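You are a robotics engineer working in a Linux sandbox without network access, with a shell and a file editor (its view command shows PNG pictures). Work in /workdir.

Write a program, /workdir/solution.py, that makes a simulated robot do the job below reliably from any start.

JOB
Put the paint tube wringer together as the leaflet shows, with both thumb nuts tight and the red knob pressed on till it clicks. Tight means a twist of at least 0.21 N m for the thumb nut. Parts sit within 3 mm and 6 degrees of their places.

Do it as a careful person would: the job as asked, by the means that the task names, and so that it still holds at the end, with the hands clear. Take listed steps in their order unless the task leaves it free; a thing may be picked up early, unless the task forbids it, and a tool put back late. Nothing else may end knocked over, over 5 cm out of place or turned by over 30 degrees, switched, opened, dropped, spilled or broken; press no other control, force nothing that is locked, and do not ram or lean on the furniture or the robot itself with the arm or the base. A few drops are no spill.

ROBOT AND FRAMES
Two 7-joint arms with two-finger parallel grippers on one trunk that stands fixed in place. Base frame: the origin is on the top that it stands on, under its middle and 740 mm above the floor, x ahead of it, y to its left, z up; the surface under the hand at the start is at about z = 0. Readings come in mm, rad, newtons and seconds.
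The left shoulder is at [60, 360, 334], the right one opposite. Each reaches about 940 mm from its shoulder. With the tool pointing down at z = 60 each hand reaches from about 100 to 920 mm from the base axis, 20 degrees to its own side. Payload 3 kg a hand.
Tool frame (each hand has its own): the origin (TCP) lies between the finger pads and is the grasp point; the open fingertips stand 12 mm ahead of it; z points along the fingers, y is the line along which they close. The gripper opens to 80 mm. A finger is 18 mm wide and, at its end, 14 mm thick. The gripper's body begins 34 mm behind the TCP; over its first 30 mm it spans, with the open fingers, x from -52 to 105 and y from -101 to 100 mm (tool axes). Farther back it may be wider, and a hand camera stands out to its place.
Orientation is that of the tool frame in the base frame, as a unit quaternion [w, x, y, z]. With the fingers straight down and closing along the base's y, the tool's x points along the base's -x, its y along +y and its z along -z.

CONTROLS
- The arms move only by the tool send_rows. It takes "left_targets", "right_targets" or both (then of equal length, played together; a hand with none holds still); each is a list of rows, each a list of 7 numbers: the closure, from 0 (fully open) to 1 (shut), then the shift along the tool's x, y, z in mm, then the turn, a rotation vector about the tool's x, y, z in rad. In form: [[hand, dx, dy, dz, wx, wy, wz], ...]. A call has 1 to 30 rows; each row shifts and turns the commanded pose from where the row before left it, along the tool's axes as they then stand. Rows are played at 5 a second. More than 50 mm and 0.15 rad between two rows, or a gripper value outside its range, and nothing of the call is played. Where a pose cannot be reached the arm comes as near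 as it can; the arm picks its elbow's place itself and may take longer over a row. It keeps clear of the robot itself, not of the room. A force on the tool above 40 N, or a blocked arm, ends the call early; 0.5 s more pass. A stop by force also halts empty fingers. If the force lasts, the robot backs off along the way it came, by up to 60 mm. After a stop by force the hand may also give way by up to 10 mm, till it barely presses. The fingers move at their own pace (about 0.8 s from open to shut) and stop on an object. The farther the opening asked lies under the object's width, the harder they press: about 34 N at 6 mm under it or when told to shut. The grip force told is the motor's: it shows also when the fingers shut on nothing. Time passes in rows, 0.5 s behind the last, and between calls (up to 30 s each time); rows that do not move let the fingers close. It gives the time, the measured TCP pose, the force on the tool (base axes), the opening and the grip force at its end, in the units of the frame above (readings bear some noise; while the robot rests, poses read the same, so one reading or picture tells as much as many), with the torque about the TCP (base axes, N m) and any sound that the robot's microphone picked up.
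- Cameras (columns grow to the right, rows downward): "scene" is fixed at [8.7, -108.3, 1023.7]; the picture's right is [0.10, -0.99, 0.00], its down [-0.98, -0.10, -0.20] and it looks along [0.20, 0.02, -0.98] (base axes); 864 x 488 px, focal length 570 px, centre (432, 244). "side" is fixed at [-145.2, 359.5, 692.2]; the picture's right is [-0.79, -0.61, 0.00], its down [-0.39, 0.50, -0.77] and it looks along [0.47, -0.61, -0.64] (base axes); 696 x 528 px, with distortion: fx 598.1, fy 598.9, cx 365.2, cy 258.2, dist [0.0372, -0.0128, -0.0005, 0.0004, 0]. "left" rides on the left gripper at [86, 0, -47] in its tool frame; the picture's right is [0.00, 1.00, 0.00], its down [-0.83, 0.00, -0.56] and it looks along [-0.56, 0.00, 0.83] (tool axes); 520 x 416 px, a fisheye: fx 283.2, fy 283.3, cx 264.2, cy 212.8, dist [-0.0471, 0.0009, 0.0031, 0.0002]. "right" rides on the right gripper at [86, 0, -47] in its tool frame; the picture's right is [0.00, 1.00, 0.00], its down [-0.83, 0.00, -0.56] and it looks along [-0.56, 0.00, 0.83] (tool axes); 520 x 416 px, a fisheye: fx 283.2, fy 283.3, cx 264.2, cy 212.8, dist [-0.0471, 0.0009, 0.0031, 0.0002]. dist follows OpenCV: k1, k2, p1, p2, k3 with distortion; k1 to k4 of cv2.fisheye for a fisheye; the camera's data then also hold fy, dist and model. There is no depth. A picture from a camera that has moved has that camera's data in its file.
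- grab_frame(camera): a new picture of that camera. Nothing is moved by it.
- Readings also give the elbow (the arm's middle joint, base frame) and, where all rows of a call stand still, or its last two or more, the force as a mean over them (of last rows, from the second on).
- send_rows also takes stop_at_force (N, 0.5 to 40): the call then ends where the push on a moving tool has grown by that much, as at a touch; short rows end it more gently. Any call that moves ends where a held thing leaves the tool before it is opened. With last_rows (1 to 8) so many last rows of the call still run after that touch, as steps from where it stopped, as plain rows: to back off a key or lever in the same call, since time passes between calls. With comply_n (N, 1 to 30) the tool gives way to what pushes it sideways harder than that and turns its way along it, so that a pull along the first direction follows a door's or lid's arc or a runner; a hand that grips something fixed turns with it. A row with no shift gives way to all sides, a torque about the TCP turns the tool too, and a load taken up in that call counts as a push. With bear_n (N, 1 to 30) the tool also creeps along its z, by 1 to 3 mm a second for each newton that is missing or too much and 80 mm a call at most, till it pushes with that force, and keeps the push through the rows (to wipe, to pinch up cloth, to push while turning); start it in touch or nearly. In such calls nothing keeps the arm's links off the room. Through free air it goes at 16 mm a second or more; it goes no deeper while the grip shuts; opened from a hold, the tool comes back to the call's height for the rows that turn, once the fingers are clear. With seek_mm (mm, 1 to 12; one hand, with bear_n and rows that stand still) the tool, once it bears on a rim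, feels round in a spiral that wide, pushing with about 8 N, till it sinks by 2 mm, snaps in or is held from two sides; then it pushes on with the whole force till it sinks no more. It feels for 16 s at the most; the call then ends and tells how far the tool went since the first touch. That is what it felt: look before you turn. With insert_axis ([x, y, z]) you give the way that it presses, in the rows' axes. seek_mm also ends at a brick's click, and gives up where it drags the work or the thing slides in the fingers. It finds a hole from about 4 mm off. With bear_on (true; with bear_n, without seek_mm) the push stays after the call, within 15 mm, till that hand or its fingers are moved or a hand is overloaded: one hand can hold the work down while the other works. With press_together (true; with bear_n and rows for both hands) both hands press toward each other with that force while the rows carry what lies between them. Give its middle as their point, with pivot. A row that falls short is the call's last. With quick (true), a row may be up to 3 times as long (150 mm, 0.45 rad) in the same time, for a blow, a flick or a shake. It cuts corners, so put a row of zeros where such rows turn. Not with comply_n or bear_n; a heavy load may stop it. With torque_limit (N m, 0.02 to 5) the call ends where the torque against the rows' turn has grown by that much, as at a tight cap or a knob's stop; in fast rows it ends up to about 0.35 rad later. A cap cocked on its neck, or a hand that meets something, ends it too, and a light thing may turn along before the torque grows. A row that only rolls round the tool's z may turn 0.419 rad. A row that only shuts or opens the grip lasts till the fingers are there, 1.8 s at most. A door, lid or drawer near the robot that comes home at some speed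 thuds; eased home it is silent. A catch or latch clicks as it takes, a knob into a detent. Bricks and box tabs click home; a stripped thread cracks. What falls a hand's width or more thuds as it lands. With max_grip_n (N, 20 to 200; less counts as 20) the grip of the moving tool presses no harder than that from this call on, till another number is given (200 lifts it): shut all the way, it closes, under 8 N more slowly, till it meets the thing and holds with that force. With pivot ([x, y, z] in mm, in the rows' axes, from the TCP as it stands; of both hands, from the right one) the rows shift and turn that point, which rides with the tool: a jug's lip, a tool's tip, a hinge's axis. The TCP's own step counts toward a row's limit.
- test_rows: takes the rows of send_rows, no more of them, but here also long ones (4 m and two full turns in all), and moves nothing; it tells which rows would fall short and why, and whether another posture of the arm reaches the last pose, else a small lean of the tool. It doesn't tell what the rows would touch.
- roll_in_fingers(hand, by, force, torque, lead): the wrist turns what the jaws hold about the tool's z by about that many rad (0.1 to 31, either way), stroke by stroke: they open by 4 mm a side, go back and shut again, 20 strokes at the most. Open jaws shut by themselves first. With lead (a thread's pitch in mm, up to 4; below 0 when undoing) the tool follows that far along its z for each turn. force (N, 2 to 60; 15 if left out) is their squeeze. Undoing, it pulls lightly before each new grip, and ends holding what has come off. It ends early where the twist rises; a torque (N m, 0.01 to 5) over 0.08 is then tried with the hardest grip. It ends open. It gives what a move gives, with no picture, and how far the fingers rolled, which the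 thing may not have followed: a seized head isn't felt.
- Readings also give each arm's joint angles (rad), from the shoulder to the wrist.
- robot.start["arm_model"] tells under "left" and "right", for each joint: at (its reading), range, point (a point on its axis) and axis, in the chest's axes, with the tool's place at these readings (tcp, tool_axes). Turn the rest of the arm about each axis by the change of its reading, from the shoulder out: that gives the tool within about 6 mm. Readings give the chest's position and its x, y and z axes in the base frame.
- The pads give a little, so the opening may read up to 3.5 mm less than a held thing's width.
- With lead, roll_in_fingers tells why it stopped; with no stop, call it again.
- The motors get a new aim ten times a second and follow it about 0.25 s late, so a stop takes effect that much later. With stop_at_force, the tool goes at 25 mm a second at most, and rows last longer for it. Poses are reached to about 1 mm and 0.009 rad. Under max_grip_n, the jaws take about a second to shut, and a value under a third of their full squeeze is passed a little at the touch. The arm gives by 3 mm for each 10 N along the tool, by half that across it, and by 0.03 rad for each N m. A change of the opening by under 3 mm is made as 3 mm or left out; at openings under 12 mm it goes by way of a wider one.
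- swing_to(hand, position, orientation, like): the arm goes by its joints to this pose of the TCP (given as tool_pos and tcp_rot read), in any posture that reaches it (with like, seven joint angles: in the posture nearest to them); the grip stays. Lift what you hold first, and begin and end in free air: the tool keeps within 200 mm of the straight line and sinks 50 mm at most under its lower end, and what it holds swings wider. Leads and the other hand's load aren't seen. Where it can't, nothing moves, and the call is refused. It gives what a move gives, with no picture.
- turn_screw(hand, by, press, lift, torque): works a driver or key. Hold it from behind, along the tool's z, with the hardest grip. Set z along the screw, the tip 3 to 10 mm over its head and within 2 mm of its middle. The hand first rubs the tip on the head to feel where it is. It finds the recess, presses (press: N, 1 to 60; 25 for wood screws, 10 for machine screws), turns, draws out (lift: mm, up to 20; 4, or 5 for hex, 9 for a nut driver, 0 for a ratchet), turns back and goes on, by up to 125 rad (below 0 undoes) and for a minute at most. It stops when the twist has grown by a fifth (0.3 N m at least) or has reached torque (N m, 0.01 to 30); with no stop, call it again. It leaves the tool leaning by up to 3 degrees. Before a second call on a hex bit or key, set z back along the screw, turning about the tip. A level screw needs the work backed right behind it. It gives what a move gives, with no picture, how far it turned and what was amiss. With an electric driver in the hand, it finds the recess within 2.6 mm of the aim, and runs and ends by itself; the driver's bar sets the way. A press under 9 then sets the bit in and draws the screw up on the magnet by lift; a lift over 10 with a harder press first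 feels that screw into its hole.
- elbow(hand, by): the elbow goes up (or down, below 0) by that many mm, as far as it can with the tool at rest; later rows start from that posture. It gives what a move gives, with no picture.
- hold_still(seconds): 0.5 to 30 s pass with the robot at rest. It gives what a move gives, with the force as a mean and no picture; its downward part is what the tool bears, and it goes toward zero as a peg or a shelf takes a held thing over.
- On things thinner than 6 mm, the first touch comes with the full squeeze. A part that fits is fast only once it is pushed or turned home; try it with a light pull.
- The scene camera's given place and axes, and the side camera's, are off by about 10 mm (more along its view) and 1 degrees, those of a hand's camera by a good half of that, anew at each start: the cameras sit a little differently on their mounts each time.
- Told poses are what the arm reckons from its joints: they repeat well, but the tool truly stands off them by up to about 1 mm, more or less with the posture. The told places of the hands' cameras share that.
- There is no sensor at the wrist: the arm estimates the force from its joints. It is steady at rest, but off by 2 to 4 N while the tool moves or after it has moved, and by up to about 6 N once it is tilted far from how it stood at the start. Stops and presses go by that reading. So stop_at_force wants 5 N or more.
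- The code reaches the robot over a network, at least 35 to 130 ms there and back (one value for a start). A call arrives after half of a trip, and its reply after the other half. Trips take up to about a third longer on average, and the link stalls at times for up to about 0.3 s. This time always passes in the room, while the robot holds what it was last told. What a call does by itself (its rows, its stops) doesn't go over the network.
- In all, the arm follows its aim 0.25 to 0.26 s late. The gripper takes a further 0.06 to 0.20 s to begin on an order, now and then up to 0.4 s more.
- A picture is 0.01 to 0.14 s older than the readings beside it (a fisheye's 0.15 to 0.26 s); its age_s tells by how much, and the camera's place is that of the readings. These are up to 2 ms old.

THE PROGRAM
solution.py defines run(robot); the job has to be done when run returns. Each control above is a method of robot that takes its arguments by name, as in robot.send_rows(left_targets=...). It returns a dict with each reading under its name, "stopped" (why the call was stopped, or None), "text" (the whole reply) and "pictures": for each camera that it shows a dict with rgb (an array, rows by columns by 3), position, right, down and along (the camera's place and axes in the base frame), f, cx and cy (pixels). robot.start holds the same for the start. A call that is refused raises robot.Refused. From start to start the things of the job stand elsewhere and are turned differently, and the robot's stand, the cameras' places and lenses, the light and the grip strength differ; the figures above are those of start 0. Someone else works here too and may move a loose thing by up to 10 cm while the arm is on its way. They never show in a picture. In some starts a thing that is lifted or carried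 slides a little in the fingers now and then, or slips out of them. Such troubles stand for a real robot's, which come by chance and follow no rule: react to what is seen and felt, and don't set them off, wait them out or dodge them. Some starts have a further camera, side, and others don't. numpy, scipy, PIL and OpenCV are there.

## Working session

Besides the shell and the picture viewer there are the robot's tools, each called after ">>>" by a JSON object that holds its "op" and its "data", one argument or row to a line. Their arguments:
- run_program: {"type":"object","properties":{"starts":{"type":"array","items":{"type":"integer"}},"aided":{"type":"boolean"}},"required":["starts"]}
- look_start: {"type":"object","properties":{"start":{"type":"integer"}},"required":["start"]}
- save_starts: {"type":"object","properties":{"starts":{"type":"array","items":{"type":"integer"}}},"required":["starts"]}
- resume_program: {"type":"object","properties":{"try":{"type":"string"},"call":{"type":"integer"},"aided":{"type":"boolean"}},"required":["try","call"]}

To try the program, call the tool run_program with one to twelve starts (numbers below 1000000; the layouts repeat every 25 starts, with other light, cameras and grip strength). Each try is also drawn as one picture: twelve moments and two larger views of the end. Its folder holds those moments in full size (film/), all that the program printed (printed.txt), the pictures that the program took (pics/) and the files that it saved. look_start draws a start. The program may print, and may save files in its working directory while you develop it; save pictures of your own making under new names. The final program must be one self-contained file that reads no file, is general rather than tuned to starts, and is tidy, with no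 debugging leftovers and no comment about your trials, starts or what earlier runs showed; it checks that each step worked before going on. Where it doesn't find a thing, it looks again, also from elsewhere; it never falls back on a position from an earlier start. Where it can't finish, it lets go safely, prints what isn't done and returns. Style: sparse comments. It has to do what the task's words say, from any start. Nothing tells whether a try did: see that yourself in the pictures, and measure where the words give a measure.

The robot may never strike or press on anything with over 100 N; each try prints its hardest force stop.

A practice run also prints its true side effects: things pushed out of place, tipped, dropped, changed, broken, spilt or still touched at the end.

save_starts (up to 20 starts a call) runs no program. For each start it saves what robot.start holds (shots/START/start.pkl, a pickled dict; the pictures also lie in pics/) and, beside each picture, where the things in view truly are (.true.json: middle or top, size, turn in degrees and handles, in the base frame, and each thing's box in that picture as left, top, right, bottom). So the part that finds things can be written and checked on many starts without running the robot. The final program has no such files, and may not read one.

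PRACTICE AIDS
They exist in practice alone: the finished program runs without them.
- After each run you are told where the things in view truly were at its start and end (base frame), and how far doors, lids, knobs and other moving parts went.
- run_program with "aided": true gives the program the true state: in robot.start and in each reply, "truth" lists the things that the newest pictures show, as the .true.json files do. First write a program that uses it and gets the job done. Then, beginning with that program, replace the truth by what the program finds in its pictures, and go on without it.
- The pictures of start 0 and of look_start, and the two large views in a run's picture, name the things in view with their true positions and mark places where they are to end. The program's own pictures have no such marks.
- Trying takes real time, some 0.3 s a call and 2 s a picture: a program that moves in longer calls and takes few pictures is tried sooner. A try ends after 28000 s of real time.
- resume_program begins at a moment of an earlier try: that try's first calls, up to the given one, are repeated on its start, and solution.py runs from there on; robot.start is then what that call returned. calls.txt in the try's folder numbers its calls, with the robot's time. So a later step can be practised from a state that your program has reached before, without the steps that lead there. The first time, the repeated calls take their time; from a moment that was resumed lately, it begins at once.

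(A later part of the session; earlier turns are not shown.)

```bash
cd /workdir; for f in src/e_shapes.py src/f_kinds.py src/g_view.py src/g_wfind.py; do echo "#### $f"; cat $f; done
```

```text
#### src/e_shapes.py
# ---------------------------------------------------------------- shapes

class Piece:
    """A convex prism or cone over an outline; a rim is only an edge, such as the mouth of a hole."""

    def __init__(self, outline, start, end, along_y=False, smooth=False, rim=False, taper=1.0):
        outline = np.asarray(outline, float)
        n, middle = len(outline), outline.mean(0)
        a, b = np.c_[outline, np.full(n, start)], np.c_[middle + taper * (outline - middle), np.full(n, end)]
        out, up = np.cross(np.roll(a, -1, 0) - a, b - a), np.tile(EZ * np.sign(end - start), (n, 1))
        out *= np.sign(((a - a.mean(0)) * out).sum()) / np.linalg.norm(out, axis=1)[:, None]
        order = [0, 2, 1] if along_y else [0, 1, 2]
        self.rim, self.round = rim, smooth
        self.corners = np.r_[a, b][:, order]
        self.normals = np.r_[out, up[:1], -up[:1]][:, order]
        self.levels = np.r_[(out * a).sum(1), up[0] @ b[0], -up[0] @ a[0]]
        edges = [np.stack([b, np.roll(b, -1, 0), up if rim else out, up], 1)]
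        if not rim:
            edges += [np.stack([a, np.roll(a, -1, 0), out, -up], 1), np.stack([a, b, out, np.roll(out, 1, 0)], 1)]
        self.edges = np.concatenate(edges)[..., order]
        self.smooth = (np.arange(len(self.edges)) >= 2 * n) & smooth


def ring(x, y, radius, n=24):
    angles = np.arange(n) * 2 * np.pi / n
    return np.c_[x + radius * np.cos(angles), y + radius * np.sin(angles)]


def cuboid(x0, x1, y0, y1, z0, z1):
    return Piece([(x0, y0), (x1, y0), (x1, y1), (x0, y1)], z0, z1)


def rod(x, y, radius, start, end, along_y=False, end_radius=None):
    return Piece(ring(x, y, radius), start, end, along_y, smooth=True, taper=(end_radius or radius) / radius)


def hole(x, y, radius, inside, mouth, along_y=False):
    return Piece(ring(x, y, radius, 16), inside, mouth, along_y, rim=True)


class Shape:
    """A union of pieces, with points spread along its outer edges. A turn about its axis does not show."""

    def __init__(self, pieces, step, axis=None):
        self.axis = axis
        self.solids = [piece for piece in pieces if not piece.rim]
        columns = []
        for piece in pieces:
            start, end = piece.edges[:, 0], piece.edges[:, 1]
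            length = np.linalg.norm(end - start, axis=1)
            counts = np.maximum(1, np.round(length / step)).astype(int)
            edge = np.repeat(np.arange(len(counts)), counts)
            points = start[edge] + (end - start)[edge] * np.concatenate([(np.arange(n) + 0.5) / n for n in counts])[:, None]
            keep = np.ones(len(points), bool)
            for solid in self.solids:
                if solid is not piece and not piece.rim:
                    keep &= (points @ solid.normals.T - solid.levels).max(1) > (-0.05 if piece.round else 0.05)
            edge = edge[keep]
            columns.append((points[keep], ((end - start) / length[:, None])[edge], piece.edges[edge, 2:], piece.smooth[edge]))
        self.points, self.tangents, self.faces, self.smooth = (np.concatenate(c) for c in zip(*columns))
        self.corners = np.concatenate([solid.corners for solid in self.solids])
        self.cores = np.concatenate([0.4 * solid.corners.mean(0) + 0.6 * solid.corners[::len(solid.corners) // 8][:8]
                                     for solid in self.solids])
        self.middle = (self.corners.min(0) + self.corners.max(0)) / 2
        self.radius = np.linalg.norm(self.corners - self.middle, axis=1).max()

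    def hides(self, points, eye):
        hidden = np.zeros(len(points), bool)
        rays = eye - points
        for solid in self.solids:
            slope = rays @ solid.normals.T
            with np.errstate(all='ignore'):
                t = (solid.levels - 0.08 - points @ solid.normals.T) / slope
            hidden |= np.where(slope < 0, t, 0).max(1) < np.where(slope > 0, t, 1).min(1)
        return hidden

    def facing(self, eye):
        front = np.einsum('nfi,ni->nf', self.faces, eye - self.points) > 0
        index = np.flatnonzero(np.where(self.smooth, front[:, 0] != front[:, 1], front.any(1)))
        return index[~self.hides(self.points[index], eye)]


# The frame's origin lies on the table under the middle of the rollers; y runs along them.
SIDES = (1, -1)
TOP, STUD_X, STUD_Y, STUD_TOP, PEG_X, PEG_Y, PEG_TOP = 91.0, 17.0, 45.0, 110.0, -43.0, 17.0, 57.3
FRAME_SHAPE = Shape(
    [cuboid(-71.7, 44.7, -74.9, 74.9, 0, 8.4), cuboid(-10.3, 10.3, 49.7, 53.6, 32, 56)]
    + [Piece([(t * 4.6, 8.4), (t * 4.6, TOP - 3), (t * 6.3, TOP), (t * 25.8, TOP), (t * 25.8, 8.4)], s * 40.4, s * 49.7, True)
       for s in SIDES for t in SIDES]
    + [piece for s in SIDES for piece in (
        cuboid(-4.6, 4.6, s * 40.4, s * 49.7, 8.4, 39.7), rod(s * STUD_X, s * STUD_Y, 3.1, TOP, STUD_TOP - 0.4),
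        rod(PEG_X, s * PEG_Y, 7.9, 8.4, 50), rod(PEG_X, s * PEG_Y, 2.2, 50, PEG_TOP))], 2.5)
FRAME_BOXES = Boxes((-72, 45, -75, 75, 0, 8.5), *[(x - 4, x + 4, s * 60, s * 68, 8, 10.5) for x in (-62.4, 33.8) for s in SIDES],
                    (-11, 11, 50, 54, 30, 57), *[span for s in SIDES for span in (
    (-26, -4.5, s * 40, s * 50, 0, TOP), (4.5, 26, s * 40, s * 50, 0, TOP), (-5, 5, s * 40, s * 50, 0, 40),
    (s * STUD_X - 3, s * STUD_X + 3, s * 42, s * 48, TOP, STUD_TOP + 1),
    (PEG_X - 8, PEG_X + 8, s * 9, s * 25, 0, 50), (PEG_X - 3, PEG_X + 3, s * 14, s * 20, 50, PEG_TOP))])
CRADLE_BOXES = Boxes((-50, 50, -49, 49, -24, -18), (-50, 50, 40, 49, -24, 3), (-50, 50, -49, -40, -24, 3))
CHOCK_BOXES = Boxes((-30, 30, -16, 44, -29, -24), (-30, 30, -16, -12.5, -29, -13), (-30, 30, 0.5, 13, -29, -5))
LEAFLET_SHAPE = Shape([Piece([(0, 0), (2, 0), (162, 265), (160, 265)], -210, 210, True)], 8)
LEAFLET_BOXES = (Boxes((0, 8, -212, 212, 0, 312)).at(spin(EY, 31)) + Boxes((20, 200, -212, 212, 0, 30), (90, 200, -212, 212, 0, 150)))
FOOT_BOXES = Boxes((-156, 8, -96, 96, 0, 16), (-135, 0, -68, 68, 0, 100), (0, 66, -45, 45, 0, 140), (-55, 45, -62, 62, 0, 140))
MAST_BOXES = Boxes((-48, 48, -48, 48, 0, 40), (-110, 66, -32, 32, 40, 85), (-30, 30, -25, 25, 0, 1200))


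#### src/f_kinds.py
# ---------------------------------------------------------------- the parts

def grip(point, yaw, lean, depth):
    """Tool pose with the given point that far ahead of the TCP; at yaw 0 the fingers close along y."""
    return shift(*point) @ spin(EZ, yaw) @ spin(EY, -lean) @ HAND_DOWN @ shift(z=-depth)


def low_grip(x, y, yaw, lean, tip):
    """A grip whose fingertips end at the given height."""
    angle = np.radians(lean)
    return grip((x, y, tip + 6 * np.cos(angle) + 9 * abs(np.sin(angle))), yaw, lean, 6)


def patch(x=(0, 0), y=(0, 0), z=(0, 0)):
    return np.array(list(product(*(np.linspace(low, high, int((high - low) / 1.5) + 1) for low, high in (x, y, z)))))


class Pinch:
    """A pair of faces that the fingers can close on, given as points midway between them."""

    def __init__(self, points, yaw, width, cost=0.0):
        self.points, self.yaw, self.width, self.cost = points, yaw, width, cost

    def holds(self, kind, random, count=6000):
        """Random tool poses on these faces, and what each costs for a small or lopsided contact."""
        rotations = (turn(EZ, np.radians(self.yaw + 180 * random.integers(2, size=count)))
                     @ turn(EY, np.radians(3 * random.integers(120, size=count))))
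        holds = pose(random.choice(self.points, count), rotations) @ pose(random.uniform((-8, 0, -11), (8, 0, 0), (count, 3)))
        local = (self.points - holds[:, None, :3, 3]) @ rotations
        touched = (np.abs(local[..., 0]) < 8) & (np.abs(local[..., 2] - 2.5) < 8.5)
        contact = touched.sum(1) / touched.sum(1).max()
        lever = np.linalg.norm(touched @ self.points / np.maximum(touched.sum(1), 1)[:, None] - kind.shape.middle, axis=1)
        good = (contact > 0.25) & (box_gaps(holds, HAND_BODY + finger_boxes(self.width + 5), kind.boxes) > 1)
        return holds[good], (self.cost + 4 * (1 - contact) + lever / 10)[good]


class Kind:
    """grips: (cost, tool pose, width) fit for mounting; pinches: only fit for shifting or turning the part.
    pick_turns, seat_turns: (cost, turn) that leave the part as good as unchanged.
    entries: (cost, shifts off the seat from free air to where the part is let go).
    rests: (how often it has to be turned before it can be mounted, pose on the table)."""

    def __init__(self, name, colour, shape, boxes, grips, pinches, pick_turns, seat_turns, entries, tilts, holder=None):
        self.name, self.colour, self.shape, self.boxes, self.grips, self.pinches = name, colour, shape, boxes, grips, pinches
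        self.pick_turns, self.seat_turns, self.entries = pick_turns, seat_turns, entries
        self.rests = [(stage, shift(z=-carry(tilt, shape.corners)[:, 2].min()) @ tilt) for stage, tilt in tilts]
        self.stocked = self.rests[0][1] if holder is None else shift(z=holder)

    def stage(self, place):
        return max(self.rests, key=lambda rest: max(rest[1][2, :3] @ (place @ twist)[2, :3] for _, twist in self.pick_turns))[0]


def leans(limit):
    return [(0.4 * (lean / 15) ** 2, lean) for lean in range(-limit, limit + 1, 15)]


UPRIGHT = (0, np.eye(4))
HALF_TURNS = [(0, spin(EZ, 0)), (0, spin(EZ, 180))]
YAWS = [(0, spin(EZ, angle)) for angle in range(0, 360, 15)]
ROLLS = [((angle / 20) ** 2, spin(EY, angle)) for angle in (0, 10, -10, 20, -20, 32, -32, 45, -45)]


def roller(name, end, height, drops):
    shape = Shape([rod(0, 0, 11.9, -35, 35, True)] + [piece for s, tip in ((1, 49.5), (-1, end)) for piece in (
        rod(0, 0, 7.5, s * 35, s * 39.2, True, 3.9), rod(0, 0, 3.9, s * 39.2, s * (tip - 1), True),
        rod(0, 0, 3.9, s * (tip - 1), s * tip, True, 2.9))], 2, EY)
    return Kind(
        name, 'grey', shape, Boxes((-12, 12, -35, 35, -12, 12), (-4, 4, -end, 49.5, -4, 4)),
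        [(abs(y) / 15 + abs(lean) / 15, grip((0, y, 0), yaw, lean, 3), 24)
         for yaw in (90, -90) for y in (0, 7, -7, 12, -12) for lean in (0, 8, -8, 20, -20)],
        [Pinch(patch(y=(-30, 30)), 90, 24)], ROLLS, ROLLS,
        [(drop / 4, [shift(0, -0.4, z) for z in (116 - height, 100 - height, drop)]) for drop in drops], [UPRIGHT], 24)


LONG_ROLLER = roller('long roller', 68.2, 44, (0, 6, 11, 16))
SHORT_ROLLER = roller('short roller', 49.5, 68, (0,))
BLOCK = Kind(
    'brass block', 'brass',
    Shape([cuboid(-9, 9, s * 5.35, s * 8.7, 0, 18) for s in SIDES] + [cuboid(-4.15, 4.15, -5.35, 5.35, 0, 18)], 1),
    Boxes((-9, 9, -8.6, 8.6, 0, 18)),
    [(cost + tip / 2.5 - 1, low_grip(0, 0, 0, lean, tip), 17) for cost, lean in leans(30) for tip in (2.5, 7)],
    [Pinch(patch(x=(-9, 9), z=(0, 18)), 0, 17), Pinch(patch(y=(-8.5, 8.5), z=(0, 18)), 90, 18, 1)],
    HALF_TURNS, HALF_TURNS, [(drop / 6, [shift(z=40), shift(z=23), shift(z=drop)]) for drop in (4, 8.5)],
    [UPRIGHT, (1, spin(EY, 90)), (1, spin(EX, 90))])
BRIDGE = Kind(
    'bridge plate', 'blue',
    Shape([Piece([(s * 19.5 + 6.6 * np.cos(a), t * 49.6 + 6.6 * np.sin(a))
                  for k, (s, t) in enumerate(((1, 1), (-1, 1), (-1, -1), (1, -1)))
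                  for a in np.pi / 2 * (k + np.arange(4) / 3)], 0, 7.8, smooth=True)]
          + [hole(s * STUD_X, s * STUD_Y, 3.2, *levels) for s in SIDES for levels in ((6.8, 7.8), (1, 0))], 2),
    Boxes((-26, 26, -56, 56, 0, 8)),
    [(2 * cost + abs(y) / 10, low_grip(0, y, 90, lean, 1.3), 52) for y in (0, 15, -15) for cost, lean in leans(30)],
    [Pinch(patch(y=(-45, 45), z=(0, 8)), 90, 52)],
    HALF_TURNS, HALF_TURNS, [(0, [shift(z=36), shift(z=23), shift()])],
    [UPRIGHT, (1, spin(EX, 90)), (2, spin(EX, 180))])
NUT = Kind(
    'thumb nut', 'grey',
    Shape([rod(0, 0, 13.8, 4.5, 15), rod(0, 0, 7, 0, 4.5), hole(0, 0, 3.6, 14, 15), hole(0, 0, 3.6, 1, 0)], 1.2, EZ),
    Boxes((-14, 14, -14, 14, 0, 15)),
    [(0, low_grip(0, 0, 0, 0, 2.5), 28)], [Pinch(patch(x=(-3, 3), z=(5, 14.5)), 0, 28)],
    YAWS, YAWS, [(0, [shift(z=30), shift(z=15), shift()])], [UPRIGHT, (1, spin(EY, 90)), (2, spin(EY, 180))])
GUIDE = Kind(
    'tube guide', 'grey',
    Shape([cuboid(-26, 26, s * 24.9, s * 28, 0, 16) for s in SIDES] + [cuboid(-26, 26, -24.9, 24.9, 0, 6.2)]
          + [hole(0, s * PEG_Y, 3.1, *levels) for s in SIDES for levels in ((5.2, 6.2), (1, 0))], 1.6),
    Boxes((-26, 26, -28, 28, 0, 6), (-26, 26, 25, 28, 0, 16), (-26, 26, -28, -25, 0, 16)),
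    [(abs(lean) / 20 - x / 12 + tip / 5, low_grip(x, 0, yaw, lean * s, tip), 56)
     for yaw, s in ((0, 1), (180, -1)) for x in (-5, -10, -15, -19) for lean in (0, 10, 20, 30) for tip in (2, 6)],
    [Pinch(patch(x=(-24, 24), z=(0, 16)), 0, 56), Pinch(patch(y=(-26, 26), z=(0, 6)), 90, 52, 1),
     Pinch(patch((-24, 24), (26.5, 26.5), (6, 16)), 0, 3, 2)],
    HALF_TURNS, HALF_TURNS[:1], [(0, [shift(-17, 0, 24), shift(-15, 0, 11), shift(z=11), shift()])],
    [UPRIGHT, (1, spin(EY, 90)), (1, spin(EX, 90)), (2, spin(EY, 180))])
KNOB = Kind(
    'red knob', 'red',
    Shape([rod(0, 0, 22.6, -11.8, 0, True), rod(0, 0, 8.9, 0, 14, True), hole(0, 0, 5, 13, 14, True)], 1.6, EY),
    Boxes((-24, 24, -12, 0, -24, 24), (-9, 9, 0, 14, -9, 9)),
    [(abs(lean - 25) / 20, grip((0, -8, 0), yaw, s * lean, 6), 47) for yaw, s in ((90, 1), (-90, -1))
     for lean in (10, 17, 25, 35, 45)],
    [Pinch(patch(y=(-11, -1), z=(-4, 4)), 90, 47), Pinch(patch((-8, 8), (-6, -6), (12, 22)), 0, 12, 1)],
    ROLLS + [(4, spin(EY, angle)) for angle in range(60, 301, 30)], ROLLS, [(0, [shift(y=-36), shift(y=-22), shift()])],
    [UPRIGHT, (0, spin(EX, -45)), (0, spin(EX, -90)), (1, spin(EX, 90))], 29)

STEPS = [(LONG_ROLLER, shift(z=44)), (SHORT_ROLLER, shift(z=68)),
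         (BLOCK, shift(0, STUD_Y, 72)), (BLOCK, shift(0, -STUD_Y, 72)), (BRIDGE, shift(z=TOP)),
         (NUT, shift(STUD_X, STUD_Y, TOP + 8)), (NUT, shift(-STUD_X, -STUD_Y, TOP + 8)),
         (GUIDE, shift(PEG_X, 0, 50)), (KNOB, shift(0, -67, 44))]


class Part:
    def __init__(self, kind, place):
        self.kind, self.place, self.mounted, self.shifts = kind, place, False, 0

    @property
    def middle(self):
        return carry(self.place, self.kind.shape.middle)


#### src/g_view.py
# ---------------------------------------------------------------- pictures

# Limits of greenness and of warmth.
COLOURS = {'table': (0.125, 9, -0.36, 0.12), 'blue': (-0.12, 9, -9, -0.42), 'red': (-9, -0.2, 0.5, 9),
           'brass': (0.12, 9, 0.25, 9), 'grey': (-0.15, 0.11, -0.32, 0.36)}


def chroma(rgb):
    """Greenness and warmth of each pixel, with the light's cast taken out by way of the green table."""
    red, green, blue = cv2.split(np.log(cv2.GaussianBlur(rgb.astype(np.float32), (0, 0), 0.8) + 20))
    greenness, warmth = green - (red + blue) / 2, red - blue + 0.13
    table = (greenness > 0.15) & (np.abs(warmth) < 0.35)
    return cv2.merge([greenness, warmth - np.float32(np.median(warmth[table]) if table.mean() > 0.02 else 0)])


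class View:
    """A picture from a hand camera, with the pose that the arm had."""

    def __init__(self, picture, arm, other):
        self.arm, self.tool, self.opening = arm, arm.tool, arm.width
        axes = np.array([picture[key] for key in ('right', 'down', 'along')]).T
        self.told = pose(picture['position'], Rotation.from_matrix(axes).as_matrix())
        self.focal = np.array([picture['f'], picture['fy']])
        self.centre = np.array([picture['cx'], picture['cy']])
        self.distortion = np.r_[picture['dist'][::-1], 1]
        self.rgb = picture['rgb']
        self.tones = cv2.GaussianBlur(16 * np.sqrt(self.rgb.astype(np.float32) + 6), (0, 0), 0.6)
        self.chroma = chroma(self.rgb)
        dx, dy = (cv2.Sobel(self.tones, -1, *order) / 8 for order in ((1, 0), (0, 1)))
        tensor = np.stack([(dx * dx).sum(-1), 2 * (dx * dy).sum(-1), (dy * dy).sum(-1)], -1)
        self.lines = cv2.GaussianBlur(tensor / (tensor[..., :1] + tensor[..., 2:] + 36), (0, 0), 0.8)
        self.robot = ((HAND_BODY + finger_boxes(arm.width)).at(arm.tool) + HAND_BODY.at(other.tool)
                     + arm.links() + other.links()).without_near(self.told[:3, 3], 20)

    @property
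    def camera(self):
        return self.told @ self.arm.lens

    def pixels(self, local):
        radius = np.maximum(np.hypot(local[..., 0], local[..., 1]), 1e-9)
        angle = np.arctan2(radius, local[..., 2])
        scale = np.minimum(angle, 1.5) * np.polyval(self.distortion, np.minimum(angle, 1.5) ** 2) / radius
        return local[..., :2] * scale[..., None] * self.focal + self.centre

    def project(self, points):
        return self.pixels(carry(inverse(self.camera), points))

    def inside(self, pixels, border=4):
        size = np.array(self.rgb.shape[1::-1]) - 1
        return (((pixels > border) & (pixels < size - border)).all(-1)
                & (np.linalg.norm(pixels - size / 2, axis=-1) < 0.53 * size[0]))

    def sees(self, points, blockers):
        seen = self.inside(self.project(points))
        seen[seen] = ~(self.robot + blockers).hide(points[seen], self.camera[:3, 3])
        return seen

    def shows(self, shape, place, blockers):
        return self.sees(carry(place, shape.points[::5]), blockers).mean() > 0.4

    def colour(self, name, pixels):
        """How surely each pixel has the named colour."""
        values, limits = self.sample(self.chroma, pixels), np.reshape(COLOURS[name], (2, 2))
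        return np.clip(0.5 + np.minimum(values - limits[:, 0], limits[:, 1] - values).min(-1) / 0.07, 0, 1)

    def sample(self, image, pixels):
        pixels = pixels.astype(np.float32)
        return cv2.remap(image, pixels[..., 0], pixels[..., 1], cv2.INTER_LINEAR, borderMode=cv2.BORDER_REPLICATE)

    def find_edges(self, pixels, normals, reach):
        """Offset along each normal to the most likely edge, and that edge's strength."""
        steps = np.arange(-reach - 1, reach + 1.01, 0.5)
        lines = pixels[:, None] + normals[:, None] * steps[:, None]
        sideways = (normals[:, ::-1] * [1, -1])[:, None]
        profile = sum(self.sample(self.tones, lines + k * sideways) for k in (-1.3, 0, 1.3)) / 3
        slope = np.linalg.norm(profile[:, 2:] - profile[:, :-2], axis=2)
        before, here, after, steps = slope[:, :-2], slope[:, 1:-1], slope[:, 2:], steps[2:-2]
        peak = (here >= after) & (here > before)
        k = np.argmax(peak * np.minimum(here, 20) * np.exp(-0.5 * (steps / (0.6 * reach)) ** 2), 1)
        a, b, c, found = (array[np.arange(len(k)), k] for array in (before, here, after, peak))
        return steps[k] + 0.5 * np.clip(0.5 * (a - c) / np.minimum(a - 2 * b + c, -1e-6), -1, 1), b * found

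    def outline(self, shape, place, blockers):
        """The shape's visible edge points: index, place and slopes of the projection, normals in the picture."""
        local = inverse(self.camera) @ place
        index = shape.facing(inverse(local)[:3, 3])
        index = index[self.sees(carry(place, shape.points[index]), blockers)]
        points = carry(local, shape.points[index])
        slopes = np.stack([self.pixels(points + 0.05 * axis) - self.pixels(points) for axis in np.eye(3)], -1) / 0.05
        along = rotate(slopes, shape.tangents[index] @ local[:3, :3].T)
        return index, points, slopes, along[:, ::-1] * [1, -1] / np.maximum(np.linalg.norm(along, axis=1), 1e-9)[:, None]

    def match(self, shape, place, pivot, blockers, reach):
        """For the shape's visible edge points: how they move with the pivot and the lens, offsets, weights."""
        index, points, slopes, normals = self.outline(shape, place, blockers)
        if not len(index):
            return np.zeros((0, 12)), np.zeros(0), np.zeros(0)
        offsets, strength = self.find_edges(self.pixels(points), normals, reach)
        push = np.einsum('ni,nij->nj', normals, slopes)
        own = push @ (inverse(self.camera) @ pivot)[:3, :3]
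        levers = carry(inverse(pivot) @ self.camera, points)
        jacobian = np.c_[own, np.cross(levers, own), -push, -np.cross(points, push)]
        return jacobian, offsets, np.clip((strength - 2) / 6, 0, 1)

    def evidence(self, shape, colour, place, shifts, blockers):
        """For the shape moved by each shift: sums and counts of edges along it, its colour in it and round it."""
        index, points, slopes, normals = (column[::1 + len(column) // 150] for column in self.outline(shape, place, blockers))
        cores = carry(place, shape.cores)
        cores = cores[self.sees(cores, blockers)]
        if len(index) < 6 or len(cores) < 3:
            return np.zeros((2, 3, len(shifts)))
        pixels = self.project(carry(self.camera, points) + shifts[:, None])
        edges = (self.sample(self.lines, pixels) * np.c_[normals[:, 0] ** 2, normals.prod(1), normals[:, 1] ** 2]).sum(-1)
        back, aside = inverse(place) @ self.camera, rotate(np.linalg.pinv(slopes), 3 * normals)
        rim = [(pixels + 3 * side * normals)[:, ~shape.hides(carry(back, 3 * (points + side * aside)), back[:3, 3])]
               for side in SIDES]
        layers = (edges, self.colour(colour, self.project(cores + shifts[:, None])),
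                  self.colour(colour, np.concatenate(rim + [pixels[:, :1]], 1)))
        return np.array([[layer.sum(1) for layer in layers], [np.full(len(shifts), layer.shape[1]) for layer in layers]])


def twist(t):
    return np.r_[t[:3, 3], rotvec(t[:3, :3])]


def fit(shape, place, views, blockers, spread, reach, pivot=None, expected=None, lens_spread=()):
    """Fits a shape's edges to the pictures. The spread, in mm and degrees along the pivot's axes, tells how far
    it may lie from where it is expected. With lens_spread the camera's mount is fitted too.
    Returns the place and the share of its edge points that lie on an edge."""
    arm, expected = views[0].arm, place if expected is None else expected
    pivot = shift(*carry(place, shape.middle)) if pivot is None else pivot
    free = 6 + len(lens_spread)
    stiffness = 1 / (np.r_[spread, lens_spread] * np.tile([1, 1, 1] + [np.pi / 180] * 3, 2)[:free]) ** 2
    for reach in [r for r in (20, 14, 10, 8, 6, 4, 4, 3, 3) if r <= reach] + [2, 2, 1.5]:
        matches = [view.match(shape, place, pivot, blockers, reach) for view in views]
        jacobian, offsets, strength = (np.concatenate(column) for column in zip(*matches))
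        if len(offsets) < 8:
            return expected, 0.0
        trust = np.concatenate([np.full(len(m[1]), min(1, 60 / max(len(m[1]), 1))) for m in matches]) / 0.4 ** 2
        drift = np.r_[twist(inverse(pivot) @ place @ inverse(expected) @ pivot), twist(arm.lens)][:free]
        jacobian, step = jacobian[:, :free], np.zeros(free)
        for _ in range(6):
            misfit = offsets - jacobian @ step
            weight = trust * strength / (1 + (misfit / max(0.4, reach / 5)) ** 2)
            step = np.linalg.solve((jacobian.T * weight) @ jacobian + np.diag(stiffness),
                                   jacobian.T @ (weight * offsets) - stiffness * drift)
        place = pivot @ nudge(step[:6]) @ inverse(pivot) @ place
        if shape.axis is not None:
            place = place @ nudge(np.r_[0, 0, 0, shape.axis * (twist(inverse(place) @ expected)[3:] @ shape.axis)])
        if lens_spread:
            arm.lens = arm.lens @ nudge(step[6:])
    return place, float(np.mean(strength * (np.abs(misfit) < 0.8)))


#### src/g_wfind.py
# ---------------------------------------------------------------- finding things

CELL = 2.0
RESTING = (30, 30, 0.3, 0.1, 0.1, 300)


class Chart:
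    """The pictures laid out on a level plane over a part of the table."""

    def __init__(self, views, blockers, span, height):
        self.views, self.corner = views, np.array(span[::2], float)
        x, y = np.meshgrid(np.arange(span[0], span[1], CELL), np.arange(span[2], span[3], CELL))
        points = np.stack([x, y, np.full_like(x, height)], -1)
        self.pixels, self.weights = [], []
        if not views:
            raise Failed('no camera can get a view of the table')
        for view in views:
            coarse = points[::4, ::4]
            seen = view.sees(coarse.reshape(-1, 3), blockers).reshape(coarse.shape[:2])
            seen = cv2.erode(seen.astype(np.uint8), np.ones((3, 3))).repeat(4, 0).repeat(4, 1)[:len(x), :x.shape[1]]
            rays = view.camera[:3, 3] - points
            self.pixels.append(view.project(points))
            self.weights.append(seen * (rays[..., 2] / (rays ** 2).sum(-1)) ** 3)
        self.weights = np.array(self.weights) / np.maximum(np.sum(self.weights, 0), 1e-30)

    def layers(self, colour):
        return np.array([view.colour(colour, pixels) for view, pixels in zip(self.views, self.pixels)])

    def blend(self, colour):
        return (self.layers(colour) * self.weights).sum(0).astype(np.float32)

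    def bare(self):
        return ((self.layers('table') > 0.5) & (self.weights > 0)).any(0)

    def search(self, image, outlines, yaws, least, count):
        """Best matches of an outline that is filled in the image and clear around: (score, pose)."""
        size = int(max(np.linalg.norm(outline, axis=1).max() for outline in outlines) / CELL) + 5
        scores = []
        for yaw in yaws:
            fill = np.zeros((2 * size + 1,) * 2, np.float32)
            for outline in outlines:
                corners = outline @ turn(EZ, np.radians(yaw))[:2, :2].T / CELL + size
                cv2.fillConvexPoly(fill, cv2.convexHull(np.round(16 * corners).astype(np.int32)), 1, shift=4)
            around = cv2.dilate(fill, np.ones((7, 7))) - fill
            scores.append(cv2.filter2D(image, -1, fill / fill.sum() - around / around.sum(), borderType=cv2.BORDER_REPLICATE))
        best, which, found = np.max(scores, 0), np.argmax(scores, 0), []
        while len(found) < count and best.max() > least:
            row, column = np.unravel_index(best.argmax(), best.shape)
            found.append(shift(*(self.corner + CELL * np.array([column, row]))) @ spin(EZ, yaws[which[row, column]]))
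            cv2.circle(best, (int(column), int(row)), max(11, int(0.6 * size)), 0, -1)
        return found


def likeness(shape, colour, place, views, blockers, shifts=np.zeros((1, 3))):
    """For each shift: the share of edges and how much the shape's colour stands out from what is round it."""
    sums, counts = np.sum([view.evidence(shape, colour, place, shifts, blockers) for view in views], 0)
    edges, within, around = sums / np.maximum(counts, 1)
    return edges, np.maximum(within - 0.6 * around, 0)


def judge(shape, colour, place, views, blockers, spread, reach=4, pivot=None, expected=None):
    """Fits a shape and tells how well edges and colour bear it out, from 0 to 1."""
    place, edges = fit(shape, place, views, blockers, spread, reach, pivot, expected)
    return place, np.sqrt(edges * likeness(shape, colour, place, views, blockers)[1][0])


def locate(shape, colour, guess, views, blockers, span, angle, spread=RESTING, pivot=None):
    """The best place and its score, among shifts over a span of the pivot's x and y and turns about its z."""
    pivot = shift(*carry(guess, shape.middle)) if pivot is None else pivot
    step = min(np.linalg.norm(view.camera[:3, 3] - pivot[:3, 3]) for view in views) / 120
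    xs, ys = (step * np.arange(np.floor(low / step), np.ceil(high / step) + 1) for low, high in (span[:2], span[2:]))
    shifts = np.array([(x, y, 0) for x in xs for y in ys]) @ pivot[:3, :3].T
    turns = int(angle / min(12, 1.5 * np.degrees(step / shape.radius)))
    if shape.axis is not None and abs(pivot[:3, 2] @ guess[:3, :3] @ shape.axis) > 0.9:
        turns = 0
    tries = []
    for yaw in np.linspace(-angle, angle, 2 * turns + 1) if turns else [0]:
        place = pivot @ spin(EZ, yaw) @ inverse(pivot) @ guess
        scores = np.prod(likeness(shape, colour, place, views, blockers, shifts), 0)
        tries.append((scores.max(), shift(*shifts[scores.argmax()]) @ place))
    tries.sort(key=lambda result: -result[0])
    return max((judge(shape, colour, place, views, blockers, spread, 4, pivot, guess) for _, place in tries[:3]),
               key=lambda result: result[1])


def square(half):
    return -half, half, -half, half


def nearest(views, point, blockers, count=3):
    return sorted((view for view in views if view.sees(point[None], blockers)[0]),
                  key=lambda view: np.linalg.norm(view.camera[:3, 3] - point))[:count]


def detect(shape, colour, rest, views, blockers, span, count):
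    """Places where a thing of this shape and colour may rest, as (place, score), the likeliest first."""
    rest = shift(*-carry(rest, shape.middle)[:2]) @ rest
    chart = Chart(views, blockers, span, carry(rest, shape.middle)[2])
    outlines = [carry(rest, solid.corners)[:, :2] for solid in shape.solids]
    found = []
    for guess in chart.search(chart.blend(colour), outlines, range(0, 360, 15), 0.25, count):
        near = nearest(views, carry(guess @ rest, shape.middle), blockers)
        if near:
            found.append(locate(shape, colour, guess @ rest, near, blockers, square(14), 180))
    return sorted(found, key=lambda result: -result[1])
```

```bash
cd /workdir; for f in src/h_plan.py src/i_survey.py; do echo "#### $f"; cat $f; done
```

```text
#### src/h_plan.py
# ---------------------------------------------------------------- planning

LIFT = 70.0


class Move:
    """A straight-lined tool path from its far end (path[0]) inward, with what it is meant for.
    Once found feasible it has postures in which to begin it."""

    def __init__(self, cost, path, near=None, **purpose):
        self.cost, self.path, self.near, self.postures = cost, path, near, None
        self.__dict__.update(purpose)


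def cheapest(moves):
    return sorted(moves, key=lambda move: move.cost)


class Room:
    def __init__(self, arms):
        self.arms = arms
        self.parts = []
        self.surveyed = False
        self.frame = self.leaflet = self.cradle = self.chock = None
        self.span = (-80.0, 740.0, min(-760.0, arms[0].tool[1, 3] - 140), 200.0)

    def other(self, arm):
        return next(other for other in self.arms if other is not arm)

    def field(self):
        return np.add(self.span, (30, -30, 15, 0))

    def loose(self):
        return [part for part in self.parts if not part.mounted]

    def fixtures(self):
        boxes = MAST_BOXES + FOOT_BOXES.at(pose(self.arms[0].chain.foot)) + FOOT_BOXES.at(pose(self.arms[1].chain.foot))
        return boxes if self.leaflet is None else boxes + LEAFLET_BOXES.at(self.leaflet)

    def things(self, without=None, frame=True, holders=True):
        """Boxes round all that stands on the table."""
        boxes = self.fixtures()
        for place, fixture, wanted in ((self.frame, FRAME_BOXES, frame), (self.cradle, CRADLE_BOXES, holders),
                                       (self.chock, CHOCK_BOXES, holders)):
            if wanted and place is not None:
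                boxes += fixture.at(place)
        for part in self.parts:
            if part is not without and all(part is not arm.held for arm in self.arms):
                boxes += part.kind.boxes.at(part.place, 0 if part.mounted else 0.5)
        return boxes

    def obstacles(self, without=None):
        """The things, the table, and all that has not been looked at."""
        _, far, right, left = self.span
        boxes = self.things(without) + Boxes(
            (-900, 1500, -2000, 1500, -100, -3), (-900, -200, -2000, 1500, 0, 1500), (far, 1500, -2000, 1500, 0, 1500), (-900, 1500, -2000, right, 0, 1500),
            (150, far, left, 1500, 0, 50), (380, far, left, 1500, 0, 270))
        if self.leaflet is None:
            boxes += Boxes((500, far, right, left, 0, 270), (380, 500, right, left, 0, 200))
        if not self.surveyed:
            boxes += Boxes((0, 500, right, left, 0, 115 if self.frame is None else 55))
        return boxes

    def space(self, arm, opening=None, without=None):
        hand = HAND_BODY + finger_boxes(arm.width if opening is None else opening)
        if arm.held and opening is None:
            hand += arm.held.kind.boxes.at(arm.in_hand)
        return Space(arm, self.other(arm), self.obstacles(without), hand)

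    def free_spots(self, part):
        """Open places on the table, on the way from the part to the frame: (cost, place)."""
        back, far, right, left = self.span
        points = np.array(list(product(np.arange(max(back + 100, 100), far - 100, 25), np.arange(right + 120, left - 60, 25), [0])))
        things = self.things(part)
        room = ball_gaps(points[None], part.kind.shape.radius, things.poses, things.halves)[0].min(1)
        high = ball_gaps(points[None] + (0, 0, 110), 50, things.poses, things.halves)[0].min(1)
        reach = np.min([np.linalg.norm(points - arm.chain.foot, axis=1) for arm in self.arms], 0)
        costs = (sum(np.linalg.norm(points - place[:3, 3], axis=1) for place in (part.place, self.frame)) / 250
                 + np.maximum(50 - room, 0) / 10 + np.maximum(70 - high, 0) / 20 + np.maximum(290 - reach, 0) / 30)
        costs[room < 15] = np.inf
        spots = []
        while len(spots) < 6 and np.isfinite(costs.min()):
            spots.append((costs.min(), pose(points[costs.argmin()])))
            costs[np.linalg.norm(points - points[costs.argmin()], axis=1) < 100] = np.inf
        return spots


def feasible(space, moves, count=1, least=1.0):
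    """The cheapest few of the moves that the hand has room for and the arm can follow."""
    moves = [move for move, gap in zip(moves, space.hand_gap(np.array([move.path[-1] for move in moves])))
             if gap > least] if moves else []
    if not moves:
        return []
    poses = [sampled(move.path, 18) for move in moves]
    for move, gaps in zip(moves, np.split(space.hand_gap(np.concatenate(poses)), np.cumsum([len(p) for p in poses])[:-1])):
        move.cost += 5 * (1 - min(gaps.min() / 8, 1)) ** 2 if gaps.min() > least else np.inf
    found, refused = [], []
    for move in cheapest(moves):
        if not np.isfinite(move.cost) or len(found) >= count and move.cost > found[count - 1].cost - 1.5:
            break
        if any(np.abs(move.path[-1] - tool)[:3, :3].max() < 0.08 and apart(move.path[-1], tool)[0] < 10 for tool in refused):
            continue
        q, costs = space.ways(move.path)
        if move.near is not None:
            costs = costs + 0.4 * np.linalg.norm(q - move.near, axis=1)
        if len(q):
            move.cost, move.postures = move.cost + costs.min(), q[np.argsort(costs)]
            found = cheapest(found + [move])
        else:
            refused.append(move.path[-1])
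    return found


def seat_moves(room, arm, part, seat, hold, width, least=1.0):
    kind = part.kind
    moves = [Move(cost + extra, [room.frame @ seat @ out @ twist @ hold for out in entry], arm.q if arm.held else None)
             for cost, twist in kind.seat_turns for extra, entry in kind.entries]
    return feasible(room.space(arm, width + 6, part), moves, 3 if arm.held else 1, least)


def seat_grips(room, arm, part, seat):
    """The grips with which this arm can mount the part: (cost, hold, width, posture at the seat)."""
    return [(cost + move.cost, hold, width, move.postures[0]) for cost, hold, width in part.kind.grips
            for move in seat_moves(room, arm, part, seat, hold, width, 2.0)[:1]]


def pick_move(cost, place, hold, near, **purpose):
    return Move(cost, [shift(z=LIFT) @ place @ hold, place @ hold], near, place=place, hold=hold, **purpose)


def direct_picks(room, arm, part, place, grips):
    """Ways to take the part from a place with a grip that also serves to mount it."""
    found = []
    for play, penalty in ((6, 0), (3, 2)):
        if grips and not found:
            opening = grips[0][2] + 2 * play
            moves = [pick_move(cost + extra + penalty, place @ twist, hold, near, arm=arm, part=part, width=width, opening=opening, rest=None)
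                     for cost, hold, width, near in grips for extra, twist in part.kind.pick_turns]
            clear = clears_table(np.array([move.path[-1] for move in moves]), opening)
            found = feasible(room.space(arm, opening, part), [move for move, good in zip(moves, clear) if good], 2)
    return found


def set_downs(kind, rest, holds, tilts):
    """Tool poses that leave the part on the table, that many degrees about the grip short of its rest."""
    tools = rest @ holds @ spin(EY, tilts)
    lowest = ((tools @ inverse(holds))[:, 2] @ np.c_[kind.shape.corners, np.ones(len(kind.shape.corners))].T).min(1)
    return pose(np.outer(0.5 - lowest, EZ)) @ tools


def put_moves(room, arm, part, rest, hold, width, near):
    tilts = np.array([0, 4, -4, 8, -8, 12, -12, 16, -16])
    downs = set_downs(part.kind, rest, np.array([hold] * len(tilts)), tilts)
    k = np.argmax(clears_table(downs, width + 10))
    moves = [Move(cost, [shift(z=height) @ spot @ spin(EZ, yaw) @ downs[k] for height in (45, 0)], near,
                  place=spot @ spin(EZ, yaw) @ rest) for cost, spot in room.free_spots(part) for yaw in range(0, 360, 30)]
    return feasible(room.space(arm, width + 10, part), moves, 12)


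def shift_picks(room, arm, part, rest, random):
    """Ways to take the part so that it can be put down elsewhere, in the given rest."""
    kind, found = part.kind, []
    for play, penalty in ((6, 0), (2.5, 3)):
        for pinch in kind.pinches if not found else ():
            opening = pinch.width + 2 * play
            holds, costs = pinch.holds(kind, random)
            tilts = random.choice([0, 0, 4, -4, 8, -8, 12, -12], len(holds)) * (kind.stage(part.place) > 0)
            good = clears_table(set_downs(kind, rest, holds, tilts), opening)
            holds, costs = holds[good], (costs + np.abs(tilts) / 4)[good]
            extra, twists = (np.array(column) for column in zip(*kind.pick_turns))
            i, j = np.indices((len(holds), len(twists))).reshape(2, -1)
            tools = part.place @ twists[j] @ holds[i]
            costs = costs[i] + extra[j] + 8 * (1 + tools[:, 2, 2]) + penalty
            valid = np.flatnonzero(clears_table(tools, opening))
            chosen = valid[np.argsort(costs[valid] + random.uniform(0, 12, len(valid)))[:1200]]
            found += feasible(room.space(arm, opening, part), [
                pick_move(costs[k], part.place @ twists[j[k]], holds[i[k]], None, arm=arm, part=part,
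                          width=pinch.width, opening=opening, rest=rest) for k in chosen], 2)
    return cheapest(found)


#### src/i_survey.py
# ---------------------------------------------------------------- getting about and looking round

LENS_SPREAD = [4, 4, 6, 0.6, 0.6, 0.6]
SWEEP = [(-50, 300, -90), (0, 300, -90), (50, 300, -90), (50, 300, 90), (0, 300, 90), (-50, 300, 90)]
SEARCH_ORDER = (LONG_ROLLER, SHORT_ROLLER, KNOB, BRIDGE, GUIDE, BLOCK, NUT)
FAINT, LIKELY, SURE, CERTAIN = 0.3, 0.45, 0.55, 0.66


class Scout:
    def __init__(self, robot):
        self.robot = robot
        self.right, self.left = Arm(robot, 'right'), Arm(robot, 'left')
        self.room = Room([self.right, self.left])
        self.random = np.random.default_rng(0)
        self.tumbled = set()
        self.focus = self.right.tool[:3, 3]

    def pause(self):
        reply = self.robot.hold_still(seconds=0.5)
        for arm in self.room.arms:
            arm.read(reply)

    def look(self, arm):
        self.pause()
        return View(self.robot.grab_frame(camera=arm.side)['pictures'][arm.side], arm, self.room.other(arm))

    def travel(self, arm, moves):
        """Takes the arm to the start of one of the moves, in a posture from which it can go through with it."""
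        space = self.room.space(arm)
        for move in moves[:4]:
            tried = []
            for q in move.postures:
                if len(tried) == 3 or any(np.abs(q - other).max() < 0.5 for other in tried):
                    continue
                tried.append(q)
                route = space.route(arm.q, q, arm.held is not None, self.random)
                if (route is not None and all(arm.swing(waypoint) for waypoint in route[:-1]) and arm.swing(q, move.path[0])
                        and (len(move.path) == 1 or arm.can_follow(move.path[1:]))):
                    return move
                print('  [no way]', route is None, end=' ')  # dbg
        raise Failed(f'the {arm.side} arm found no way')

    def go_to_any(self, arm, choices):
        self.travel(arm, feasible(self.room.space(arm), [Move(cost, [tool], arm.q) for cost, tool in choices], 3, 8))

    def view_of(self, arm, point, yaw, distance, blockers):
        """Goes to see a point from above, with the hand turned by about this yaw."""
        blockers = blockers + arm.links().without_near(arm.tool[:3, 3], 250)
        choices = []
        for turned, lean, further in product(range(-180, 180, 30), (0, 20, -20, 40), (0, 50)):
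            tool = grip(point, yaw + turned, lean, distance + further)
            if not blockers.hide(point[None], carry(tool, CAMERA_AT))[0]:
                choices.append((abs(lean) / 15 + further / 25 + abs(turned) / 15, tool))
        self.go_to_any(arm, choices)
        return self.look(arm)

    def views_of(self, arm, point, yaws, distance=130, blockers=None):
        views, blockers = [], blockers or self.room.things().without_near(point, 8)
        for yaw in yaws:
            with contextlib.suppress(Failed):
                views.append(self.view_of(arm, point, yaw, distance, blockers))
        return views

    def park(self, arm):
        side = 1 if arm is self.left else -1
        if apart(arm.tool, arm.parked)[0] > 5:
            self.go_to_any(arm, [(abs(bearing - 40) / 20 + abs(yaw) / 90, pose(arm.chain.foot) @ spin(EZ, side * bearing)
                                  @ grip((330, 0, 420), yaw, 0, 0)) for bearing in (40, 20, 0) for yaw in (0, 45, -45)])
            arm.parked = arm.tool

    def sweep(self, stations):
        views = []
        for bearing, radius, yaw in stations:
            with contextlib.suppress(Failed):
                self.go_to_any(self.right, [
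                    (cost, pose(self.right.chain.foot) @ spin(EZ, bearing + offset) @ grip((radius, 0, height), yaw, -12, 0))
                    for cost, offset, height in ((0, 0, 305), (2, 0, 340), (4, -0.2 * bearing, 340))])
                views.append(self.look(self.right))
        return views

    def random_sweep(self):
        return self.sweep([(bearing + self.random.uniform(-12, 12), self.random.uniform(280, 400),
                            self.random.choice([-140, -90, -45, 0, 45, 90, 140])) for bearing in range(-75, 76, 30)])

    def survey(self):
        self.left.move(shift(z=max(0, 390 - self.left.tool[2, 3])) @ self.left.tool)
        self.park(self.left)
        views = self.sweep(SWEEP)
        for tries_left in (2, 1, 0):
            try:
                self.find_table(views)
                self.find_leaflet(views)
                views += self.find_frame(views)
                break
            except Failed:
                if not tries_left:
                    raise
                views += self.random_sweep()
        self.find_table(views)
        self.find_leaflet(views)
        self.search(views)

    def find_table(self, views):
        chart = Chart(views, Boxes(), (-200, 900, -1200, self.room.span[3]), 0)
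        bare = cv2.morphologyEx((chart.blend('table') > 0.7).astype(np.uint8), cv2.MORPH_OPEN, np.ones((15, 15)))
        xs, ys = (chart.corner[axis] + CELL * np.flatnonzero(bare.sum(axis) * CELL > 100) for axis in (0, 1))
        if not len(xs) or not len(ys):
            raise Failed('the table was not found')
        self.room.span = (xs[0], xs[-1] - 10, ys[0] + 10, self.room.span[3])

    def find_leaflet(self, views):
        """The leaflet stands on the table like a tent; its foot shows as a long straight end of the bare top."""
        room = self.room
        chart = Chart(views, Boxes(), (200, room.span[1] - 90, room.span[2], room.span[3] + 200), 0)
        covered = chart.blend('grey') * ~chart.bare()
        strip = np.array([(0, -210), (40, -210), (40, 210), (0, 210)])
        found = [guess for guess in chart.search(covered, [strip], range(-30, 31, 2), 0.15, 3) if guess[1, 3] < room.span[3] - 100]
        if found:
            place, score = judge(LEAFLET_SHAPE, 'grey', found[0], views, Boxes(), (15, 30, 1, 0.3, 2, 5), 20)
            print('leaflet', round(score, 2), place[:2, 3].round(), round(heading(place)))  # dbg
            room.leaflet = place if score > 0.25 else None

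    def find_frame(self, views):
        room = self.room
        chart = Chart(views, room.things(), room.field(), 8)
        plate = FRAME_SHAPE.solids[0].corners[:, :2] - FRAME_SHAPE.middle[:2]
        for guess in chart.search(chart.blend('blue'), [plate], range(-90, 90, 5), 0.3, 2):
            room.frame = guess @ shift(*-FRAME_SHAPE.middle[:2])
            with contextlib.suppress(Failed):
                return self.calibrate(self.right)
        room.frame = None
        raise Failed('the frame was not found')

    def calibrate(self, arm):
        """Fits the way the arm's camera sits on its mount, and with the first camera the frame's place."""
        room, middle = self.room, shift(*FRAME_SHAPE.middle[:2])
        views = self.views_of(arm, carry(room.frame, FRAME_SHAPE.middle), (90, 0, -90, 180), blockers=room.fixtures())
        if len(views) < 2:
            raise Failed(f'the {arm.side} camera cannot get over the frame')
        blockers, results = room.things(frame=False), []
        for attempt in range(24):
            scatter = self.random.normal(size=8) * [3, 3, 5, 0, 0, 0, 4, 4] * (attempt > 0)
            turned = (0, 0, 180, 0, 90, -90)[attempt % 6] * (arm is self.right)
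            arm.lens, place = nudge(scatter[:6]), room.frame @ middle @ shift(*scatter[6:]) @ spin(EZ, turned) @ inverse(middle)
            for reach in (20, 10, 6):
                place, share = fit(FRAME_SHAPE, place, views, blockers, (15, 15, 0.7, 0.3, 0.3, 20), reach, lens_spread=LENS_SPREAD)
            results.append((share, place, arm.lens))
            if share > 0.62:
                break
        share, place, arm.lens = max(results, key=lambda result: result[0])
        print(f'{arm.side} camera fitted, share {share:.2f}', attempt, twist(arm.lens).round(3), place[:3, 3].round(1), round(heading(place), 2))  # dbg
        if share < 0.45:
            raise Failed(f'the {arm.side} camera does not make out the frame')
        arm.calibrated = True
        if arm is self.right:
            room.frame = place
        return views

    def missing(self):
        needed, known = [kind for kind, _ in STEPS], [part.kind for part in self.room.parts]
        return [kind for kind in SEARCH_ORDER for _ in range(needed.count(kind) - known.count(kind))]

    def refresh(self, views):
        """Brings the places of the loose parts up to date, and forgets those that are seen to be gone."""
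        room = self.room
        for part in room.loose():
            kind, blockers = part.kind, room.things(part)
            near = [view for view in nearest(views, part.middle, blockers)
                    if np.linalg.norm(view.camera[:3, 3] - part.middle) < 330 and view.shows(kind.shape, part.place, blockers)]
            if near:
                place, score = locate(kind.shape, kind.colour, part.place, near, blockers, square(6), 8)
                if score > LIKELY and max(apart(place, part.place)) < 4:
                    self.note(part, place)
                else:
                    print('  gone:', kind.name, round(score, 2))  # dbg
                    room.parts.remove(part)

    def search(self, views):
        """Finds the parts that are missing, looking on from elsewhere if need be."""
        self.room.surveyed, dismissed = False, []
        for lap in range(3):
            if lap and self.missing():
                views = views[-12:] + self.random_sweep()
            for kind in self.missing():
                self.find_part(kind, views, lap > 0 or kind in self.tumbled, dismissed)
        self.room.surveyed = True

    def find_part(self, kind, views, any_rest, dismissed):
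        room = self.room
        rests = [kind.stocked] + [rest for _, rest in kind.rests if any_rest and rest is not kind.stocked]
        things, taken = room.things(), room.things(frame=False, holders=False)
        found = sorted((result for rest in rests for result in detect(kind.shape, kind.colour, rest, views, things, room.field(), 4)),
                       key=lambda result: -result[1])
        print(kind.name, [(round(float(score), 2), *place[:2, 3].round().tolist()) for place, score in found[:3]])  # dbg
        looks_left = 3
        for place, score in found:
            part = Part(kind, place)
            if score < FAINT or not looks_left:
                return
            if (taken.distances(np.r_[part.middle[:2], 3]).min() < 6
                    or any(key == (kind, any_rest) and np.linalg.norm(part.middle - point) < 20 for key, point in dismissed)):
                continue
            dismissed.append(((kind, any_rest), part.middle))
            if score < CERTAIN or any_rest:
                place, score = self.examine(kind, part.middle, rests)
                looks_left -= 1
            if score > SURE and box_gaps(place[None], kind.boxes, room.things(holders=False))[0] > -4:
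                room.parts.append(part)
                return self.note(part, place)

    def examine(self, kind, point, rests):
        """Looks closely from two sides to tell in which rest, and where exactly, a part lies."""
        room = self.room
        views, blockers = self.views_of(self.right, point, (50, -70), 100), room.things(holders=False)
        if np.abs(carry(inverse(room.frame), point)[:2] - FRAME_SHAPE.middle[:2]).max() < 80:
            rests = rests + [shift(z=8.4) @ rest for rest in rests]
        results = [locate(kind.shape, kind.colour, shift(*(point - carry(rest, kind.shape.middle))[:2]) @ rest,
                          views, blockers, square(13), 180) for rest in rests if views]
        print('  examined', [round(float(score), 2) for _, score in results])  # dbg
        return max(results, key=lambda result: result[1], default=(None, 0))

    def note(self, part, place):
        room, height = self.room, place[2, 3]
        part.place = place
        level = shift(*place[:3, 3]) @ spin(EZ, heading(place))
        if part.kind is LONG_ROLLER and 22 < height < 27:
            room.cradle = level @ shift(-28)
        elif part.kind is SHORT_ROLLER and 22 < height < 27 and room.cradle is not None:
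            room.cradle = level @ spin(EZ, 180 * (level[:3, 0] @ room.cradle[:3, 0] < 0)) @ shift(28)
        elif part.kind is KNOB and 26 < height < 32:
            room.chock = level
```

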